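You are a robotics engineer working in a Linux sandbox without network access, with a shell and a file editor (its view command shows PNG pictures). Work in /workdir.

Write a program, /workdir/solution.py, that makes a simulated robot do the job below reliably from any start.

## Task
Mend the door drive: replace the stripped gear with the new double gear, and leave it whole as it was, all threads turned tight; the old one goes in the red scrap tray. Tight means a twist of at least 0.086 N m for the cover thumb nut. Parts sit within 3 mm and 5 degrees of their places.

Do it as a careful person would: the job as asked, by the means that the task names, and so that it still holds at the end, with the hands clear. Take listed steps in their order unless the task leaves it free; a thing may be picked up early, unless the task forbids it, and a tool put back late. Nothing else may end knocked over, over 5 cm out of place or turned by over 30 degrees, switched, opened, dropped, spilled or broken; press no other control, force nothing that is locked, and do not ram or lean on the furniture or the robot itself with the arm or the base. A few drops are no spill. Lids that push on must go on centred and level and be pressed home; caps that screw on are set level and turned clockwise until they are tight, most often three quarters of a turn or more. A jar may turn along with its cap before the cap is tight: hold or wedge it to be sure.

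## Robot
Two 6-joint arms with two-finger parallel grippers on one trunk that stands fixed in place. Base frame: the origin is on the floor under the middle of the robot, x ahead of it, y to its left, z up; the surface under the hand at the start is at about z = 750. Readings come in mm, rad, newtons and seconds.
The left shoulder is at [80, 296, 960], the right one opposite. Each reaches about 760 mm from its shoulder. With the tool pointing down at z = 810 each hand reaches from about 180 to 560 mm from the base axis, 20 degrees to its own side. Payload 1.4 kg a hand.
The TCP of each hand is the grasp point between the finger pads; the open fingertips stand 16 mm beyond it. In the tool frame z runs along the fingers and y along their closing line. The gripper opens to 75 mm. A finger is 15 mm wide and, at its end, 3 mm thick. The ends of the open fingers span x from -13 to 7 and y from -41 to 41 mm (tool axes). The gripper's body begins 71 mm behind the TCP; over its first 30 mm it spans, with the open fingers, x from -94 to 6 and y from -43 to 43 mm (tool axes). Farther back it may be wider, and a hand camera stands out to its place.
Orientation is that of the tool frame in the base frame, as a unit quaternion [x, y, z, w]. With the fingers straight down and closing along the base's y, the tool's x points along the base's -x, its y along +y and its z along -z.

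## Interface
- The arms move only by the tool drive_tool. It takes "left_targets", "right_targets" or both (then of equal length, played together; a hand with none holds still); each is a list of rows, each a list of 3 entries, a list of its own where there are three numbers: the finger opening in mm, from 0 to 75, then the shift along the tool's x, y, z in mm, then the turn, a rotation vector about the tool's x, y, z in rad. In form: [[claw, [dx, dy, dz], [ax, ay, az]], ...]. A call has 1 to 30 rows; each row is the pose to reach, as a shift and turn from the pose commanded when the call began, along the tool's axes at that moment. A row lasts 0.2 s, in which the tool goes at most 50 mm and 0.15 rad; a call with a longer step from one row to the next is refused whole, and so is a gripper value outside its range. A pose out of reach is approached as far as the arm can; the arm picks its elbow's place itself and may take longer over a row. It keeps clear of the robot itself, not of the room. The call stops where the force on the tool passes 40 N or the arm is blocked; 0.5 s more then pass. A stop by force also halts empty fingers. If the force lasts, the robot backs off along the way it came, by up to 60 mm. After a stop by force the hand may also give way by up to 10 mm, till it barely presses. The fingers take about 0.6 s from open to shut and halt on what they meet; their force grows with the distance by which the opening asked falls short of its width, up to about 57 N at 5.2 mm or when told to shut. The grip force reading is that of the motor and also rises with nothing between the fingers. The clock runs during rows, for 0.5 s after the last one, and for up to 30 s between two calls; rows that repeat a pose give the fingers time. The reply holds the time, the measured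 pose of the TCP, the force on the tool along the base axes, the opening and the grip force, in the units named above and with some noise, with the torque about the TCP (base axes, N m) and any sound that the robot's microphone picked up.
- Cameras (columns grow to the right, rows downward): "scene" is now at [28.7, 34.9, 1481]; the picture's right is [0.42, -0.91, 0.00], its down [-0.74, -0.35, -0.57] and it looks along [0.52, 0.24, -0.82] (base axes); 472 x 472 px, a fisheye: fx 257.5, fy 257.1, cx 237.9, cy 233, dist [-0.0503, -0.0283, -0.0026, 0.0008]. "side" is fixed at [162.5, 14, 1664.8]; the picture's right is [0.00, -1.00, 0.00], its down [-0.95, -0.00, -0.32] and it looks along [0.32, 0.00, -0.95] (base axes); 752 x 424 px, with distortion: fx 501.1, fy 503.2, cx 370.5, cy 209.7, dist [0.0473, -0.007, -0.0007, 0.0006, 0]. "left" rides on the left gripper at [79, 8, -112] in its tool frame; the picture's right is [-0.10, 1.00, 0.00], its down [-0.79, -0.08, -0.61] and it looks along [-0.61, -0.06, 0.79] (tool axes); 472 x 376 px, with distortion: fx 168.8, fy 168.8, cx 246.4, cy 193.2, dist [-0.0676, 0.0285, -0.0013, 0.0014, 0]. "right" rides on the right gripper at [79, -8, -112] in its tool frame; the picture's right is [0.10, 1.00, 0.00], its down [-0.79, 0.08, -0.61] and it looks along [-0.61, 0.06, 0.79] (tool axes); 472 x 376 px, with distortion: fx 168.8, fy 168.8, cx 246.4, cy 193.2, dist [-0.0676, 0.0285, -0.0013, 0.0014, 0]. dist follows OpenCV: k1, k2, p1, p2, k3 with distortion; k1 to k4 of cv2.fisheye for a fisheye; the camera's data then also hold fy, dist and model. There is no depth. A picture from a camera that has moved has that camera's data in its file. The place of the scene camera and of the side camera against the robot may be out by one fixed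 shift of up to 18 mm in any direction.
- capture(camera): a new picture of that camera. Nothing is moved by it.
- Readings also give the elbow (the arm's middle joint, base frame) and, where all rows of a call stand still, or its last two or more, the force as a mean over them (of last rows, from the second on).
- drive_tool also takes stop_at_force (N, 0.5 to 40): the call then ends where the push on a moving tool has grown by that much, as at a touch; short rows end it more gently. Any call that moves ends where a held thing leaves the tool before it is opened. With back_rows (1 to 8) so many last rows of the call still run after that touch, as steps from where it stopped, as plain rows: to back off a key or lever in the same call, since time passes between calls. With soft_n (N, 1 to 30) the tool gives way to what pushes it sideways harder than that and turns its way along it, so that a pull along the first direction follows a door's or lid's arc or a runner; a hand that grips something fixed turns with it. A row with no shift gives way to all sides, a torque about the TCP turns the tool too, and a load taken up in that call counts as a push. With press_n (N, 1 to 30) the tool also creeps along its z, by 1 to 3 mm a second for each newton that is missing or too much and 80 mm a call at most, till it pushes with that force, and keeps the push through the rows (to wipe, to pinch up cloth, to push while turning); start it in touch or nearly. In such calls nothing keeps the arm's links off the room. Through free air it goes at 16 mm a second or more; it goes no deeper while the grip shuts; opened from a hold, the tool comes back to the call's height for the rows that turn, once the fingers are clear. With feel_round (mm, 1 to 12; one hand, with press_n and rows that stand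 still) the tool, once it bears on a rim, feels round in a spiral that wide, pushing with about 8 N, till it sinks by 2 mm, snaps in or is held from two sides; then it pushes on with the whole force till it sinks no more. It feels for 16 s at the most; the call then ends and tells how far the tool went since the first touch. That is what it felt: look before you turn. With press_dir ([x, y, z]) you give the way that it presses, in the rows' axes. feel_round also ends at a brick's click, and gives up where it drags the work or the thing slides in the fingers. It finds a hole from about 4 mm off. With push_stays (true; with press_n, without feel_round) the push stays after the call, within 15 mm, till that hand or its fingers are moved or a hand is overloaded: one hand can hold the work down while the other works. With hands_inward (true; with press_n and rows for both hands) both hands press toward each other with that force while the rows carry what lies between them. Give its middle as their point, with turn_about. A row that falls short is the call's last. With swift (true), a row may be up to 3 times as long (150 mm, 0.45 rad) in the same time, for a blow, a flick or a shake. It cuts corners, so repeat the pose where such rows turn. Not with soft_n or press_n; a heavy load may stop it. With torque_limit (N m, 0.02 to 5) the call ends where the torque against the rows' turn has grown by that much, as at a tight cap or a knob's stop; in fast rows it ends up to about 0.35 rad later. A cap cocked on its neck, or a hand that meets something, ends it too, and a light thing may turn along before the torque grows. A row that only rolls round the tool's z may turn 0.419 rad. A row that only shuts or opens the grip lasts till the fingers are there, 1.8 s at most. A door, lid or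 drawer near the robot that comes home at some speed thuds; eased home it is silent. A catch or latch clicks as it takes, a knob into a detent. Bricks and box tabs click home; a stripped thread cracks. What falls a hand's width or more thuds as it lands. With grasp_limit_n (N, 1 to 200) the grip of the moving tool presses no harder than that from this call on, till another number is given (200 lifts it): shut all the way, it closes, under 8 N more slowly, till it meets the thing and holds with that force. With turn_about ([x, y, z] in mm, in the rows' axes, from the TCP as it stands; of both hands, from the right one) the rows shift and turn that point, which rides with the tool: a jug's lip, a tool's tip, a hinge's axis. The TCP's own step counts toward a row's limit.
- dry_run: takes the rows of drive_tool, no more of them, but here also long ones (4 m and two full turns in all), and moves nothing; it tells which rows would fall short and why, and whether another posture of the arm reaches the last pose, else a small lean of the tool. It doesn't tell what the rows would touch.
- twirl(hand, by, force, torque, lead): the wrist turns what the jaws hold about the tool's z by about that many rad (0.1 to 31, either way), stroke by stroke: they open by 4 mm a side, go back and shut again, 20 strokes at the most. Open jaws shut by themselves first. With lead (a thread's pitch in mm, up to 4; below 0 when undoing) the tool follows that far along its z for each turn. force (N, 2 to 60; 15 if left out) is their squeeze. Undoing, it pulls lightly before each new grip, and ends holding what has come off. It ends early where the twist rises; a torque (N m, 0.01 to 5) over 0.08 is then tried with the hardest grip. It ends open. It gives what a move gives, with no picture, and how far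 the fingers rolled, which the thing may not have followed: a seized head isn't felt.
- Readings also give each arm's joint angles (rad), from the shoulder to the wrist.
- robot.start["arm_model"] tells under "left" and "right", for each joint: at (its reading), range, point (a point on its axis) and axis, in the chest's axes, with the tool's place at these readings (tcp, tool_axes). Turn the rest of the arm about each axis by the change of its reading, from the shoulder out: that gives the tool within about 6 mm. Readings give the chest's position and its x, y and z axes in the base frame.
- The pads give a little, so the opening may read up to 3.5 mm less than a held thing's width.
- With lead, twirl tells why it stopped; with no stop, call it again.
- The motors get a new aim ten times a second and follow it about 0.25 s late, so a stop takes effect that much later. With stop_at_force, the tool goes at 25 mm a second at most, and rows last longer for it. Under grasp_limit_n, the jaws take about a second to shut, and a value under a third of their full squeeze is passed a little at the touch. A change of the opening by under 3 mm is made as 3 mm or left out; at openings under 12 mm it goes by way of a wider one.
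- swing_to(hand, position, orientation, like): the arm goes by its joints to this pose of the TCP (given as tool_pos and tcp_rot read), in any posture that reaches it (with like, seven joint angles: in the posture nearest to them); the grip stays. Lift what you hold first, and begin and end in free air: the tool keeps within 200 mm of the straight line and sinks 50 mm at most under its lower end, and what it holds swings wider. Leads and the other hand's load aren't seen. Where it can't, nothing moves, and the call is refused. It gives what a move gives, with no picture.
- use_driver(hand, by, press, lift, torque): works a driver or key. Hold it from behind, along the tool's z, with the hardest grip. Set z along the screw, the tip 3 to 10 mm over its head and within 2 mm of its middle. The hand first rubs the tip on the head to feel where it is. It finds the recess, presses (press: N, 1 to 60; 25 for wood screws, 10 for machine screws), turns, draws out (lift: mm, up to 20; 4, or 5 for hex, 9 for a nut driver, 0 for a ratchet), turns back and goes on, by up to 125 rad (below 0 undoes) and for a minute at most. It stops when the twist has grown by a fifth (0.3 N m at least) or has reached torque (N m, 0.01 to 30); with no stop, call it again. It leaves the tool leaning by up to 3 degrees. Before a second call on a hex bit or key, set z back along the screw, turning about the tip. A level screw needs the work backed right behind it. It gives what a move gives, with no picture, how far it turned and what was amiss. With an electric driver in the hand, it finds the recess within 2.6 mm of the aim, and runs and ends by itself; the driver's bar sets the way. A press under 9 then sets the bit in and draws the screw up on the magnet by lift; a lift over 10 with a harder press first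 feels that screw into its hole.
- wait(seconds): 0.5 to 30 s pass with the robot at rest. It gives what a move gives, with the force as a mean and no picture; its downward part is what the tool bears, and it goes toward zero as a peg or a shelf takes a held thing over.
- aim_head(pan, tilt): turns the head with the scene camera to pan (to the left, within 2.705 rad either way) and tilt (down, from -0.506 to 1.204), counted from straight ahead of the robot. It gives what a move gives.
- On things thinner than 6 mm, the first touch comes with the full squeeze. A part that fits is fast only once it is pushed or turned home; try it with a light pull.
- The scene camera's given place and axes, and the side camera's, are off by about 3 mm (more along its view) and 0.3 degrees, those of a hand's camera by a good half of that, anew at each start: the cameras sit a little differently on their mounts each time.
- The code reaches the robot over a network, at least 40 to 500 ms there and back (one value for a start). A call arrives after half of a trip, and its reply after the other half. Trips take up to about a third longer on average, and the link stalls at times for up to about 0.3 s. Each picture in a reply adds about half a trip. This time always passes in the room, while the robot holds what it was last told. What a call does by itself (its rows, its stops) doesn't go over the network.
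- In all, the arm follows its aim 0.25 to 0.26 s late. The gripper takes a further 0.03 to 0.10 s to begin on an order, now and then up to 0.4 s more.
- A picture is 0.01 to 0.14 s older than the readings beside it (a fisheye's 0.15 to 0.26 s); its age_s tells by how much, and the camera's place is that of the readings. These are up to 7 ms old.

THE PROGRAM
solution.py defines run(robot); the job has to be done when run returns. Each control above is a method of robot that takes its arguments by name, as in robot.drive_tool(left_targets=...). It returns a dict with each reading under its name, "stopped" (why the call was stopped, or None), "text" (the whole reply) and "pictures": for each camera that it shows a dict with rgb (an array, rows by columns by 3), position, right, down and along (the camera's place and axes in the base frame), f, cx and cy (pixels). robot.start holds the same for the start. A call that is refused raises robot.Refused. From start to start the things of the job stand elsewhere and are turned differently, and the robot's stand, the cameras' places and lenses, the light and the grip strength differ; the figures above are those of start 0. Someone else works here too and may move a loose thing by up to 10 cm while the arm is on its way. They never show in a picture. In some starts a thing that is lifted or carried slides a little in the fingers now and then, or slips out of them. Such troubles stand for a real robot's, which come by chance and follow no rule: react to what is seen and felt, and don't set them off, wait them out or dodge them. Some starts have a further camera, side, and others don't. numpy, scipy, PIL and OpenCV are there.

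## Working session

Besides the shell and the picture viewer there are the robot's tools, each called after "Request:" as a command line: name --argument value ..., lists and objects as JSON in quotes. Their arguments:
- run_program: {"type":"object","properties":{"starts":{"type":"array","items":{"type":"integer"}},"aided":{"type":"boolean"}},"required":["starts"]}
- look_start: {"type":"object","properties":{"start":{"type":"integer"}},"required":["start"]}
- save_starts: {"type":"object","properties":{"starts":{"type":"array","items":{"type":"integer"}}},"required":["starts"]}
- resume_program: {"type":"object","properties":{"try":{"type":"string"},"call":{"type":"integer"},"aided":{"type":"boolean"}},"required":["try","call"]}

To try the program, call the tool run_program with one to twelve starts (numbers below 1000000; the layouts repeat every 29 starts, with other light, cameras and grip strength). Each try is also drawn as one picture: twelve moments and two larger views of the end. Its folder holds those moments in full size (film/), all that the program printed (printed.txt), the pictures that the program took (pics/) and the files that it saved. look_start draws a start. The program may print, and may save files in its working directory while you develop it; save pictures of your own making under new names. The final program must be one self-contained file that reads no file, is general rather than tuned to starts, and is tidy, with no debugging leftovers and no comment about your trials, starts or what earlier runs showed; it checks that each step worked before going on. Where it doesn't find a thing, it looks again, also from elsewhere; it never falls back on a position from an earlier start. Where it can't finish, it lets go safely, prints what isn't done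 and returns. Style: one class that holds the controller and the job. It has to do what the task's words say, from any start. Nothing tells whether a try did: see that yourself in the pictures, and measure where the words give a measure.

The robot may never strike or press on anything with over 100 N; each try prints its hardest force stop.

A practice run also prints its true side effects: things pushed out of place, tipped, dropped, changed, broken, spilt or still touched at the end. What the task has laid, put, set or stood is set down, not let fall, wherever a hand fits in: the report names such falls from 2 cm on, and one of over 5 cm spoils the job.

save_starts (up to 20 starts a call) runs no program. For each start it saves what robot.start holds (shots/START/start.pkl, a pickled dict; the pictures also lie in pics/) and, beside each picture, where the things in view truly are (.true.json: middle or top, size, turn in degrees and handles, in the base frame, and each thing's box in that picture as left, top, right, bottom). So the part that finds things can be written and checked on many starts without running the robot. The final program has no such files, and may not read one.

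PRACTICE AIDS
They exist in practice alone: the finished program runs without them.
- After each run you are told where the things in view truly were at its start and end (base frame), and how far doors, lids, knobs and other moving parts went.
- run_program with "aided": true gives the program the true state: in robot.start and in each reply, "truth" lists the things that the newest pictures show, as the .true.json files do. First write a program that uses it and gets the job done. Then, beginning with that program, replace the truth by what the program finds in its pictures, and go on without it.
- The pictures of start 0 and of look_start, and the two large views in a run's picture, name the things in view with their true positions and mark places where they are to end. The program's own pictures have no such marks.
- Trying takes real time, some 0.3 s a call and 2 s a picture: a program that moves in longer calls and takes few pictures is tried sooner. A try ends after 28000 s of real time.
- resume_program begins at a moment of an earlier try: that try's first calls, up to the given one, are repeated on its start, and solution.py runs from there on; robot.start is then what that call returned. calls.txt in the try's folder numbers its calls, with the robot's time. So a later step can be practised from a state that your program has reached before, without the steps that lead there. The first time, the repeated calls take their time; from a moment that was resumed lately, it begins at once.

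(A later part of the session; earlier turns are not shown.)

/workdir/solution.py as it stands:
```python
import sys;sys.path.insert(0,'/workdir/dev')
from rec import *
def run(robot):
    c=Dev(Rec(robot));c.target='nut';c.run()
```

```bash
cd /workdir && sed -n 930,1384p dev/job.py
```

```text
        misses = 0
        for _ in range(7):
            if thing.p is None or blind:
                self.search(arm, thing)
            R, mounted = self.choose_grip(arm, thing, least_lean, blind), thing.mounted
            if R is None:
                raise OutOfReach(f"the {arm.name} hand can't get at the {thing.name}")
            if not self.close_in(arm, thing, R):
                continue
            if self.grasp(arm, thing):
                return self.draw_off(arm) if mounted else None
            self.rise(arm, 35)
            misses += 1
            if misses == 3:
                thing.mounted, thing.p = False, None
        raise Trouble(f"the {thing.name} could not be gripped")

    def fetch(self, arm, thing, least_lean=0.0):
        """Pick a thing; where the hand can't see it or can't get at it, it is first brought to a better place."""
        try:
            self.pick(arm, thing, least_lean)
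        except OutOfReach:
            helper = arm
            if self.choose_grip(arm, thing, blind=True) is None:
                helper = self.right if arm is self.left else self.left
                self.park(arm)
            self.pick(helper, thing, blind=True)
            self.lay_aside(helper, HAND_OVER_PLACE, arm)
            if helper is not arm:
                self.park(helper)
            self.pick(arm, thing, least_lean)

    def place_fits(self, arm, place, yaw, spacing, for_arm):
        """Whether the hand can set its part down there, and whether another one, if asked, can then get it."""
        thing = arm.held
        p, R = self.carry_pose(arm, place, yaw)
        if self.room(p, R, thing.claw, but=[thing, self.board]) < spacing / 2:
            return False
        if not (reaches(arm, p + 25 * UP, R) and reaches(arm, p, R)):
            return False
        thing.p, thing.R = place, spin(yaw)
        grip = self.choose_grip(for_arm, thing) if for_arm else R
        self.carry_along()
        return grip is not None and (for_arm is not self.left or grip[2, 2] < -np.cos(MOST_LEAN))

    def free_place(self, arm, wish, for_arm=None):
        """A clear place on the board near `wish`, and a turn, for the held thing."""
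        thing = arm.held
        self.take_stock()
        half = np.concatenate(thing.shape).max(0)
        footprint = lattice(np.linspace(-half[0], half[0], 7), np.linspace(-half[1], half[1], 4), [0])
        places = lattice(np.arange(half[0] - 280, 281 - half[0], 10), np.arange(half[1] - 106, 111 - half[1], 10), [0])
        places = [place for place in sorted(places, key=lambda place: np.linalg.norm(place[:2] - wish))
                  if all(np.linalg.norm((place - a.points[0])[:2]) < 560 for a in (arm, for_arm or arm))]
        gaps = [min(gap(place + footprint, other) for other in self.known(thing, self.board)) for place in places]
        for spacing in (30, 20, 12):
            for place in (place for place, free in zip(places, gaps) if free > spacing):
                ahead = radial(arm, place)
                yaw = np.clip(0, ahead - 1.4, ahead + 1.4) if thing.radius else 0
                if self.place_fits(arm, place, yaw, spacing, for_arm):
                    return place, yaw
        raise Trouble(f"there is no clear place for the {thing.name}")

    def set_down(self, arm, place, yaw, claw=None):
        """Lower the held thing step by step until it stands, let go of it and rise."""
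        thing = arm.held
        for above in np.arange(6, -19, -4):
            self.move(arm, *self.carry_pose(arm, place + above * UP, yaw), 5.0)
            if thing.p[2] > place[2] + above + 4.5 or arm.support > 7:
                break
        thing.p, thing.R = np.r_[thing.p[:2], place[2]], spin(yaw_of(thing.R))
        self.let_go(arm, claw or thing.claw)
        self.rise(arm, 32)

    def lay_aside(self, arm, wish, for_arm=None):
        thing = arm.held
        place, yaw = self.free_place(arm, self.drive.p[:2] + wish, for_arm)
        self.travel(arm, *self.carry_pose(arm, place + 22 * UP, yaw))
        self.look(arm)
        self.set_down(arm, place, yaw)
        if not self.spot(self.look(arm), thing):
            self.search(arm, thing)

    # ------------------------------------------------------------ the drive's parts

    def draw_off(self, arm):
        """Lift the held part straight up off its shaft."""
        thing = arm.held
        for _ in range(3):
            clear = np.r_[self.seat(thing)[:2], max(thing.perch, STUD_TOP * (not thing.radius)) + 12]
            self.move(arm, *self.carry_pose(arm, clear, yaw_of(thing.R)), 5.0)
            self.look(arm)
            if thing.p[2] > clear[2] - 8:
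                return
        raise Trouble(f"the {thing.name} does not come off")

    def press_on(self, arm, down):
        """Press the held part down in small steps of the joints for as long as it gives."""
        thing, height = arm.held, np.inf
        while thing.perch - 8 < thing.p[2] < height - 0.8:
            height = thing.p[2]
            self.send(arm, [arm.aim + 3 * down] * 2)

    def gauge_hold(self, arm, share=1.0):
        """The held part rests on its shaft's tip: correct the hold by that; gives the change in the part's place.

        Whether the picture misled or the part has slid, one that hangs lower also hangs farther from the camera.
        """
        thing, (p, R) = arm.held, self.pose(arm)
        ray = thing.p + thing.faces[0][:, 2].max() * UP - p - R @ arm.eye
        shift = share * (thing.perch - thing.p[2]) * (UP + 0.75 * (share == 1) * ray * [1, 1, 0] / ray[2])
        arm.hold = arm.hold[0] + R.T @ shift, arm.hold[1]
        self.carry_along()
        return shift

    def thread_on(self, arm, yaw):
        """Get the held part's bore over its shaft: set it on the tip, see where it landed, hop and try again.

        It is first set down beside the bore, which tells how it hangs in the fingers. After that each hop goes to
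        the likeliest place of the bore that is left.
        """
        thing, best, chance = arm.held, np.array([-1.0, 3.3]), None
        for above, go in ((24, self.travel), (10, self.move)):
            go(arm, *self.carry_pose(arm, np.r_[self.seat(thing)[:2] + best / 2, thing.perch + above], yaw))
            self.look(arm)
        offsets = lattice(*[np.arange(-5, 5.01, 0.1)] * 2, [0]).reshape(101, 101, 3)[..., :2]
        shaft = self.seat(thing)[:2]
        on_tip = solve(arm, *self.carry_pose(arm, np.r_[shaft, thing.perch], yaw), arm.q)[0]
        per_mm = np.linalg.inv(forward(arm, on_tip + bend(arm, on_tip))[2])[:, :3]
        down = -per_mm[:, 2]
        lead = JOINT_FRICTION * np.r_[1, np.sign(down[1:4]), 0, 0]
        trim = spin(radial(arm, thing.p))[:2, :2] @ [-1.2, -2]
        for attempt in range(28):
            q = on_tip + per_mm[:, :2] @ (self.seat(thing)[:2] - shaft + best + trim)
            up, land = q - lead - 7 * down - [0.008, 0, 0, 0, 0, 0], q + lead + 5 * down
            half = np.r_[land[0], (up[1:] + land[1:]) / 2]
            self.send(arm, [half, up, up, half, land])
            if chance is None or thing.p[2] < thing.perch - 0.8:
                self.press_on(arm, down)
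            self.look(arm, in_touch=True)
            depth, miss = thing.perch - thing.p[2], (thing.p - self.seat(thing))[:2]
            trim += (best - miss) * max(0.45, 1 / (1 + 0.5 * attempt))
            if np.abs(trim).max() > 9 or chance is not None and depth < -2.5:
                break
            if chance is None and miss[1] < 2.2:
                continue
            if chance is None:
                shift = self.gauge_hold(arm)
                on_tip = on_tip - per_mm @ shift
                away = np.linalg.norm(offsets / [np.hypot(0.75, 0.3 * shift[2]), 0.75], axis=-1)
                chance = np.exp(-0.5 * away ** 2) + 0.1 * np.exp(-0.5 * (away / 2.3) ** 2)
            elif depth > thing.sink:
                return np.linalg.norm(miss) < 6
            else:
                chance *= 1 - 0.85 * np.exp(-(np.linalg.norm(offsets - miss, axis=-1) / 0.7) ** 4)
                if depth < 1:
                    on_tip = on_tip - per_mm @ self.gauge_hold(arm, 0.3)
            best = offsets[np.unravel_index(cv2.GaussianBlur(chance, (0, 0), 5).argmax(), chance.shape)]
        self.rise(arm, 20)
        return False

    def centre_hold(self, arm):
        """The held part is on its shaft: correct by that where it sits in the hand."""
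        miss = (arm.held.p - self.seat(arm.held)) * [1, 1, 0]
        arm.hold = arm.hold[0] - self.pose(arm)[1].T @ miss, arm.hold[1]
        self.carry_along()
        self.centre_line(arm, arm.held)

    def work_home(self, arm, yaw):
        """Lower the held part along its shaft and work it to and fro until it drops onto its seat."""
        thing = arm.held
        play, twist, slack = (2.5, 0.07, 3) if thing.radius else (4, 0.015, 2)
        wiggles = [np.array(wiggle) * [play, play, twist] for wiggle in (
            (0, 0, 0), (0, 0, 2), (0, 0, -2), (1, 0, 0), (0, 1, 1), (-1, 0, 3), (0, -1, -1), (0, 0, -3), (0, 0, 0))]
        last = np.zeros(3)
        for wiggle in [last] * int(thing.p[2] > thing.seat[2] + 14) + wiggles:
            start, end = thing.p[2], max(thing.p[2] - 20, thing.seat[2] - 4)
            count = int(max((start - end) / 4, np.abs((wiggle - last) / [2, 2, 0.02]).max())) + 1
            poses = [self.carry_pose(arm, np.r_[self.seat(thing)[:2] + [x, y], z], yaw + turned)
                     for (x, y, turned), z in zip(np.linspace(last, wiggle, count + 1)[1:],
                                                  np.linspace(start, end, count + 1)[1:])]
            self.follow(arm, self.path(arm, arm.q, poses))
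            self.look(arm, in_touch=True)
            if thing.p[2] < thing.seat[2] + slack:
                return True
            last = wiggle
        return False

    def take_off(self, thing, wish, for_arm=None):
        for _ in range(4):
            try:
                self.fetch(self.left, thing)
                return self.lay_aside(self.left, wish, for_arm)
            except Dropped as trouble:
                print(trouble)
        raise Trouble(f"the {thing.name} could not be taken off")

    def held_right(self, arm, yaw):
        """Whether the hand, as it holds its part, can take that down its shaft."""
        seat = self.seat(arm.held)
        poses = [self.carry_pose(arm, np.r_[seat[:2], z], yaw) for z in (seat[2], arm.held.perch + 15)]
        return poses[0][1][2, 2] < -np.cos(MOST_LEAN) and all(reaches(arm, *pose) for pose in poses)

    def leave(self, arm):
        """Let go of the held part where it is, on the drive."""
        arm.held.mounted = True
        self.let_go(arm, arm.held.claw)

    def put_on(self, thing, wish):
        """Fetch a part, thread it onto its shaft and work it home; the nut is left on the start of its thread."""
        arm = self.left
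        for _ in range(7):
            try:
                self.fetch(arm, thing)
                yaw = yaw_of(self.drive.R)
                if self.held_right(arm, yaw) and self.thread_on(arm, yaw):
                    if thing is self.nut:
                        return self.leave(arm)
                    if thing.radius:
                        self.centre_hold(arm)
                    if self.work_home(arm, yaw):
                        self.leave(arm)
                        return self.rise(arm, STUD_TOP + 22 - thing.p[2] - thing.grip)
                    self.draw_off(arm)
                self.lay_aside(arm, wish, arm)
            except Dropped as trouble:
                print(trouble)
        raise Trouble(f"the {thing.name} could not be fitted")

    def heading(self, arm):
        p, R = self.pose(arm)
        return radial(arm, p) + wrap(heading_of(R) - radial(arm, p))

    def stroke_range(self, arm):
        """The lean and the two headings between which the hand can go round the nut."""
        ahead = radial(arm, self.nut.p)
        for lean in LEANS:
            ends = []
            for way in (-1, 1):
                heading = ahead
                while abs(heading - ahead) < 1.85 and reaches(
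                        arm, *self.grip_pose(arm, self.nut, hand_axes(heading + 0.1 * way, lean), 6)):
                    heading += 0.1 * way
                ends.append(heading)
            if ends[1] - ends[0] > 1.5:
                return lean, *ends
        raise Trouble("the hand can't go round the nut")

    def swing(self, arm, lean, end):
        """With open fingers, go round the nut to another heading."""
        start = self.heading(arm)
        headings = np.linspace(start, end, int(abs(end - start) / 0.14) + 2)[1:]
        self.follow(arm, self.path(arm, arm.q, [self.grip_pose(arm, self.nut, hand_axes(h, lean)) for h in headings]))
        self.look(arm)

    def grip_nut(self, arm, lean, heading):
        self.swing(arm, lean, heading)
        for _ in range(3):
            for _ in range(2):
                p, R = self.grip_pose(arm, self.nut, hand_axes(heading, lean))
                if np.linalg.norm(p - self.pose(arm)[0]) > 2.8:
                    self.move(arm, p, R)
                    self.look(arm)
            if self.grasp(arm, self.nut):
                return
            self.look(arm)
        raise Trouble("the nut could not be gripped")

    def turn_nut(self, arm, end, push=0.0, step=0.14, **options):
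        """Turn the held nut to another heading, following its thread; gives why that was stopped, or None."""
        nut, start = self.nut, self.heading(arm)
        headings = np.linspace(start, end, int(abs(end - start) / step) + 2)[1:]
        heights = nut.rise - push + THREAD_PITCH * (headings - start) / (2 * np.pi)
        poses = [self.carry_pose(arm, self.seat(nut) + z * UP, h) for z, h in zip(heights, headings)]
        try:
            return self.follow(arm, self.path(arm, arm.q, poses), **options)
        finally:
            turns = (self.heading(arm) - start) / (2 * np.pi)
            self.turns += turns
            nut.rise = np.clip(nut.rise + THREAD_PITCH * turns, 0, THREAD_LENGTH)

    def nut_is_free(self, arm):
        """Pull lightly at the held nut; if it doesn't come, it is left on its thread."""
        p, R = self.pose(arm)
        self.rise(arm, 10)
        if self.pose(arm)[0][2] > p[2] + 2.5:
            self.rise(arm, 10)
            if self.pose(arm)[0][2] > p[2] + 6.5:
                return True
            self.move(arm, p - 3 * UP, R)
        return False

    def unscrew_nut(self):
        arm, nut = self.left, self.nut
        views = (self.overlook(arm, self.drive.p - offset) for offset in ([60, 0, 0], [110, 40, 0], [20, 40, 0]))
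        if not any(view and view.placed for view in views):
            raise Trouble("the hand camera doesn't find the drive")
        lean, first, last = self.stroke_range(arm)
        heading = np.clip(0, first, last)
        if not any(self.close_in(arm, nut, hand_axes(heading, lean)) for _ in range(2)):
            raise Trouble("the hand camera doesn't find the nut")
        for share in (0.5, 1):
            self.swing(arm, lean, heading + share * (last - heading))
        while nut.mounted:
            if self.turns > 12:
                raise Trouble("the nut doesn't come off")
            self.grip_nut(arm, lean, first)
            try:
                self.turn_nut(arm, last)
                if self.nut_is_free(arm):
                    self.draw_off(arm)
                    self.lay_aside(arm, NUT_PLACE)
                else:
                    self.leave(arm)
            except Dropped as trouble:
                print(trouble)
        if nut.p is None:
            self.search(arm, nut)

    def tighten(self, arm, friction):
        """Turn on in small steps with the hardest grip; gives the twist that stays."""
        twists = [0.0]
        for _ in range(4):
            self.turn_nut(arm, self.heading(arm) - 0.08, push=1, step=0.03, grasp_limit_n=57)
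            readings = [arm.twist]
            for _ in range(3):
                self.take_readings(self.robot.wait(seconds=0.5))
                readings.append(arm.twist)
            twists.append(np.mean(readings) - friction)
            if min(twists[-2:]) > TWIST or twists[-1] > 1.5 * TWIST:
                return twists[-1]
        return min(twists[-2:])

    def screw_nut_on(self):
        arm, nut = self.left, self.nut
        nut.rise = THREAD_LENGTH
        self.put_on(nut, NUT_PLACE)
        lean, last, first = self.stroke_range(arm)
        undone, twist, frictions = self.turns, 0.0, [0.06]
        for _ in range(int(10 * 2 * np.pi / (first - last - 0.3))):
            self.grip_nut(arm, lean, first)
            try:
                stopped = self.turn_nut(arm, last + 0.3, push=3, torque_limit=TWIST)
                if stopped or arm.twist > np.median(frictions) + 0.07:
                    twist = self.tighten(arm, np.median(frictions))
                else:
                    frictions.append(arm.twist)
                self.leave(arm)
            except Dropped as trouble:
                print(trouble)
                nut.mounted = True
            if twist > TWIST:
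                break
        print(f"The nut took {undone - self.turns:.1f} turns, against {undone:.1f} to undo it, and {twist:.2f} N m.")
        self.rise(arm, 35)
        if twist < TWIST:
            raise Trouble("the nut doesn't get tight")
        if self.turns > 1.5:
            raise Trouble("the nut jams before it is down")

    def lay_in_tray(self, arm):
        """Set the held gear down in the tray, leaning it as far as the arm's reach asks."""
        tray, (point, axes) = self.tray, arm.hold
        for _ in range(3):
            ahead = radial(arm, tray.p)
            place = tray.p + spin(ahead) @ [-10, 0, 3]
            for lean in LEANS[:5]:
                R = hand_axes(ahead, lean)
                lowest = ((np.concatenate(arm.held.shape) @ axes.T + point) @ R[2]).min()
                arm.hold = R.T @ np.r_[(R @ point)[:2], lowest], R.T @ spin(ahead)
                if reaches(arm, *self.carry_pose(arm, place + 36 * UP, ahead)):
                    break
            self.travel(arm, *self.carry_pose(arm, place + 36 * UP, ahead))
            before = tray.p
            if not self.spot(self.look(arm), tray):
                self.spot(self.head_view(), tray)
            if np.linalg.norm(tray.p - before) < 12:
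                return self.set_down(arm, place + tray.p - before, ahead, 26)
        raise Trouble("the tray doesn't stay in its place")

    def gear_in_tray(self):
        """Whether the head camera sees a patch of the gear's size inside the tray's red."""
        view, tray = self.head_view(), self.tray
        self.spot(view, tray)
        centres = lattice(np.arange(-27, 28, 3), np.arange(-21, 22, 3), [8]) @ tray.R.T + tray.p
        red = sample(view.red[0], project(view, centres[:, None] + drum(12, 0, 0))).mean(1)
        return red.min() < 0.3 < red.max()

    def scrap_old_gear(self):
        arm, gear, tray = self.right, self.old_gear, self.tray
        self.park(self.left)
        self.take_stock()
        if tray.p is None:
            self.search(arm, tray)
        for _ in range(4):
            try:
                if gear.p is not None:
                    self.overlook(arm, gear.p, 110)
                self.fetch(arm, gear, LEANS[1])
                self.lay_in_tray(arm)
            except Dropped as trouble:
                print(trouble)
            self.park(arm)
            if self.gear_in_tray():
                return
            gear.p = None
        raise Trouble("the old gear could not be put in the tray")

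    # ------------------------------------------------------------ the job

    def steps(self):
        return [
            ("find the drive", self.find_work),
            ("take off the nut", self.unscrew_nut),
            ("take off the cover", lambda: self.take_off(self.cover, COVER_PLACE)),
            ("take out the output gear", lambda: self.take_off(self.output_gear, GEAR_PLACE)),
            ("take out the stripped gear", lambda: self.take_off(self.old_gear, HAND_OVER_PLACE, self.right)),
            ("fit the new gear", lambda: self.put_on(self.new_gear, GEAR_PLACE)),
            ("fit the output gear", lambda: self.put_on(self.output_gear, GEAR_PLACE)),
            ("fit the cover", lambda: self.put_on(self.cover, COVER_PLACE)),
            ("screw the nut tight", self.screw_nut_on),
            ("put the stripped gear in the tray", self.scrap_old_gear),
        ]

    def put_away(self, arm):
        """Leave what is held on its seat if it is there, and else on the board."""
        if arm.held and np.linalg.norm(arm.held.p - self.seat(arm.held)) < 8:
            self.leave(arm)
        elif arm.held:
            self.lay_aside(arm, GEAR_PLACE)

    def give_up(self):
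        """Set down what is held and take the hands clear."""
        for arm in (self.left, self.right):
            for action in (self.put_away, self.park):
                try:
                    action(arm)
                except (Trouble, self.robot.Refused) as trouble:
                    print(trouble)

    def run(self):
        steps = self.steps()
        for number, (name, step) in enumerate(steps):
            try:
                step()
            except (Trouble, self.robot.Refused) as trouble:
                print(f"Stopped: {trouble}.")
                self.give_up()
                print("Not done: " + "; ".join(name for name, _ in steps[number:]) + ".")
                return
            print(f"Done: {name}.")


def run(robot):
    Mender(robot).run()
```

```bash
cd /workdir && cat dev/rec.py dev/lg.sh dev/ed.py && cp dev/job.py dev/snap/job_019.py && cp dev/snap/sol_wrapper.py solution.py && df -h /workdir | tail -1
```

```text
"""dev wrapper: logs calls, truth and views"""
import sys,os,pickle,time,traceback,numpy as np
np.set_printoptions(precision=1,suppress=True,linewidth=220)
from job import *
import job
NAMES={'nut':('cover thumb nut',6.5),'cover':('drive cover',17),'output gear':('output gear',9),'old gear':('stripped gear',12.5),'new gear':('double gear',12.5),'drive':('door drive',38),'tray':('scrap tray',9)}
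LOG=[None]
def log(*a):
    if LOG[0] is None: LOG[0]=open('log.txt','a')
    print(*a,file=LOG[0],flush=True)
class Rec:
    def __init__(s,robot,n=0): s._r=robot;s.start=robot.start;s.Refused=robot.Refused;s.n=n;s.truth={};s.fresh=set();s.t=0;s.last=robot.start;s.see(robot.start)
    def see(s,r):
        if r.get('pictures'): s.fresh=set();s.pic=list(r['pictures'].values())[0]['rgb']
        for t in r.get('truth',[]) or []: s.truth[t['name']]=t;s.fresh.add(t['name'])
        s.t=r.get('time_s',s.t)
    def __getattr__(s,k):
        f=getattr(s._r,k)
        def g(**a):
            try: r=f(**a)
            except s.Refused as e: log('REFUSED',k,e);raise
            s.n+=1;s.see(r)
            if 'left_opening' in r: s.last=r
            if r.get('stopped'): log('   STOP',s.n,r['stopped'])
            for l in r['text'].split('\n'):
                if l.strip() and not l.startswith(('time_s','left_','right_','chest','head','taken','left joints','right joints')): log('   TEXT',s.n,l[:300])
            return r
        return g
class Dev(Mender):
    moves=[];depth=0
    def T(c,name):
        k,h=NAMES[name];t=c.robot.truth
        if k not in t or 'drive board' not in t: return np.full(3,np.nan),np.nan,np.nan
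        b=t['drive board'];B=spin(np.radians(b['yaw']))
        return (np.array(t[k]['centre'])-b['centre'])@B-[0,0,h+4],wrap(t[k]['yaw']-b['yaw'],360),t[k]['tilt']
    def rel(c,name):
        t=c.things[name];p,y,tl=c.T(name)
        if t.p is None: return f'{name} unknown, true {p}'
        return f"{name} est {t.p} {np.degrees(yaw_of(t.R)):.1f} true {p} {y:.0f} tilt {tl}{'' if NAMES[name][0] in c.robot.fresh else ' (old)'}"
    def keep(c,v,tag,arm=None):
        d={k:getattr(v,k) for k in('p','R','f','c','dist','fisheye','free')};d['rgb']=c.robot.pic;d['prior']=getattr(v,'prior',None)
        d['truth']={n:c.T(n) for n in NAMES};d['things']={k:(None if t.p is None else t.p.copy(),t.R.copy(),t.mounted) for k,t in c.things.items()}
        if arm: d.update(arm=arm.name,opening=arm.opening,held=arm.held and arm.held.name,eye=(arm.eye,arm.eye_axes),q=arm.q,bend=bend(arm,arm.q),hold=getattr(arm,'hold',None))
        os.makedirs('views',exist_ok=True);pickle.dump(d,open(f'views/{c.robot.n:04d}_{tag}.pkl','wb'))
    def snap(c,arm):
        v=c.v=super().snap(arm);v.prior=(v.p,v.R);v.arm=arm;v.kept=False;return v
    def head_view(c):
        v=super().head_view();c.keep(v,'head');return v
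    def look(c,arm,in_touch=False):
        a=c.pose(arm)[0];v=super().look(arm,in_touch);b,R=c.pose(arm);who=sys._getframe(1).f_code.co_name
        c.keep(c.v,who,arm);v.kept=True;name=arm.held.name if arm.held else getattr(c,'target',None)
        log(c.robot.n,'%.0fs'%c.robot.t,who,'G',b+R@arm.grasp,'h %.2f'%heading_of(R),'surp',b-a,'sh %.2f %.2f'%(c.v.share,c.v.drive_share),'' if v.placed else 'LOST','op',arm.opening,'|',c.rel(name) if name else '','| D',c.drive.p[:2],'%.1f'%np.degrees(yaw_of(c.drive.R)),c.T('drive')[0][:2],c.T('drive')[1])
        return v
    def spot(c,view,thing,*a,**k):
        r=super().spot(view,thing,*a,**k);who=sys._getframe(1).f_code.co_name;x=''
        if not getattr(view,'kept',True):
            c.keep(view,who,view.arm);view.kept=True;b,R=c.pose(view.arm);x=f'{c.robot.n} {who} G {b+R@view.arm.grasp} op {view.arm.opening}'
        log('    spot',r,c.rel(thing.name),x);return r
    def gauge_hold(c,*a):
        r=super().gauge_hold(*a)
        if len(a)<2: log('    gauge',r)
        return r
    def move(c,arm,p,R,*a):
        r=super().move(arm,p,R,*a);who=sys._getframe(1).f_code.co_name;w2=sys._getframe(2).f_code.co_name
        if who=='set_down' or w2=='nut_is_free': log('    %s %d lag %.1f Fz %.1f z %.1f'%(who if who=='set_down' else 'pull',c.robot.n,c.pose(arm)[0][2]-p[2],arm.support,arm.held.p[2]))
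        return r
    def send(c,arm,aims,**o):
        q0,a0=arm.q,arm.aim
        try: return super().send(arm,aims,**o)
        finally:
            r=c.robot.last;c.moves.append((c.robot.n,arm.name,sys._getframe(1).f_code.co_name,sys._getframe(2).f_code.co_name,q0,a0,np.array(aims),arm.q,r[arm.name+'_contact_force'],r[arm.name+'_ft_torque'],r[arm.name+'_finger_force'],arm.opening))
    def turn_nut(c,arm,b,*x,**k):
        a=c.heading(arm);r=super().turn_nut(arm,b,*x,**k);log('    turn %.2f>%.2f got %.2f tw %.3f lag'%(a,b,c.heading(arm),arm.twist),(arm.aim-arm.q)*1e3,'op',arm.opening,'rise %.1f turns %.2f'%(c.nut.rise,c.turns));return r
    def gear_in_tray(c):
        r=super().gear_in_tray();log('    in tray',r);return r
    def tighten(c,*a):
        r=super().tighten(*a);log('    tighten',a[1:],r);return r
    def pick(c,arm,thing,*a,**k): c.target=thing.name;return super().pick(arm,thing,*a,**k)
    def save(c,name):
        pickle.dump({k:v for k,v in c.__dict__.items() if k not in('robot','v')}|{'truth':c.robot.truth},open(f'state_{name}.pkl','wb'));pickle.dump(c.moves,open('moves.pkl','wb'));log('SAVED',name,'at call',c.robot.n)
    def steps(c):
        def w(i,n,f):
            def g():
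                log('=====',n)
                try: f()
                except Exception: log(traceback.format_exc());raise
                finally: c.save(str(i))
                log('   ',' | '.join(f'{k} {c.T(k)[0]} {c.T(k)[1]:.0f} {c.T(k)[2]}' for k in NAMES))
            return g
        return [(n,w(i,n,f)) for i,(n,f) in enumerate(super().steps())][getattr(c,'first',0):getattr(c,'upto',99)]
def restore(cls,robot,fn,n):
    c=cls.__new__(cls);d=pickle.load(open(fn,'rb'));robot=Rec(robot,n);robot.truth=d.pop('truth')|robot.truth;c.__dict__.update(d);c.robot=robot;c.body.name='robot';c.body.shape=BODY;c.turns=d.get('turns',d.get('thread_turns'))
    for n,t in c.things.items(): vars(t).update(THINGS[n])
    c.take_readings(robot.start);return c
def start_no(): return int(os.getcwd().split('start')[-1])
#!/bin/bash
# lg.sh run from-pattern [n]
sed -n "/$2/,\$p" /workdir/runs/$1/log.txt | grep -v '^SAVED' | sed -E 's/ +/ /g; s/\[ /[/g; s/ \]/]/g; s/ tilt 0//; s/ \| D .*//; s/ op / o/; s/ surp / s/; s/ sh / /; s/(new|old|output) gear est/\1/; s/ est//' | head -${3:-60} | cut -c1-${4:-170}
s=open('/workdir/dev/job.py').read()
def rep(a,b,n=1):
    global s
    assert s.count(a)==n,(a,s.count(a))
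    s=s.replace(a,b)
def between(a,b,new):
    global s
    assert s.count(a)==1,(a,s.count(a))
    i=s.index(a);j=s.index(b,i)
    s=s[:i]+new+s[j:]
def done(): open('/workdir/dev/job.py','w').write(s)
/dev/vda        252G  3.8G   78G   5% /
```

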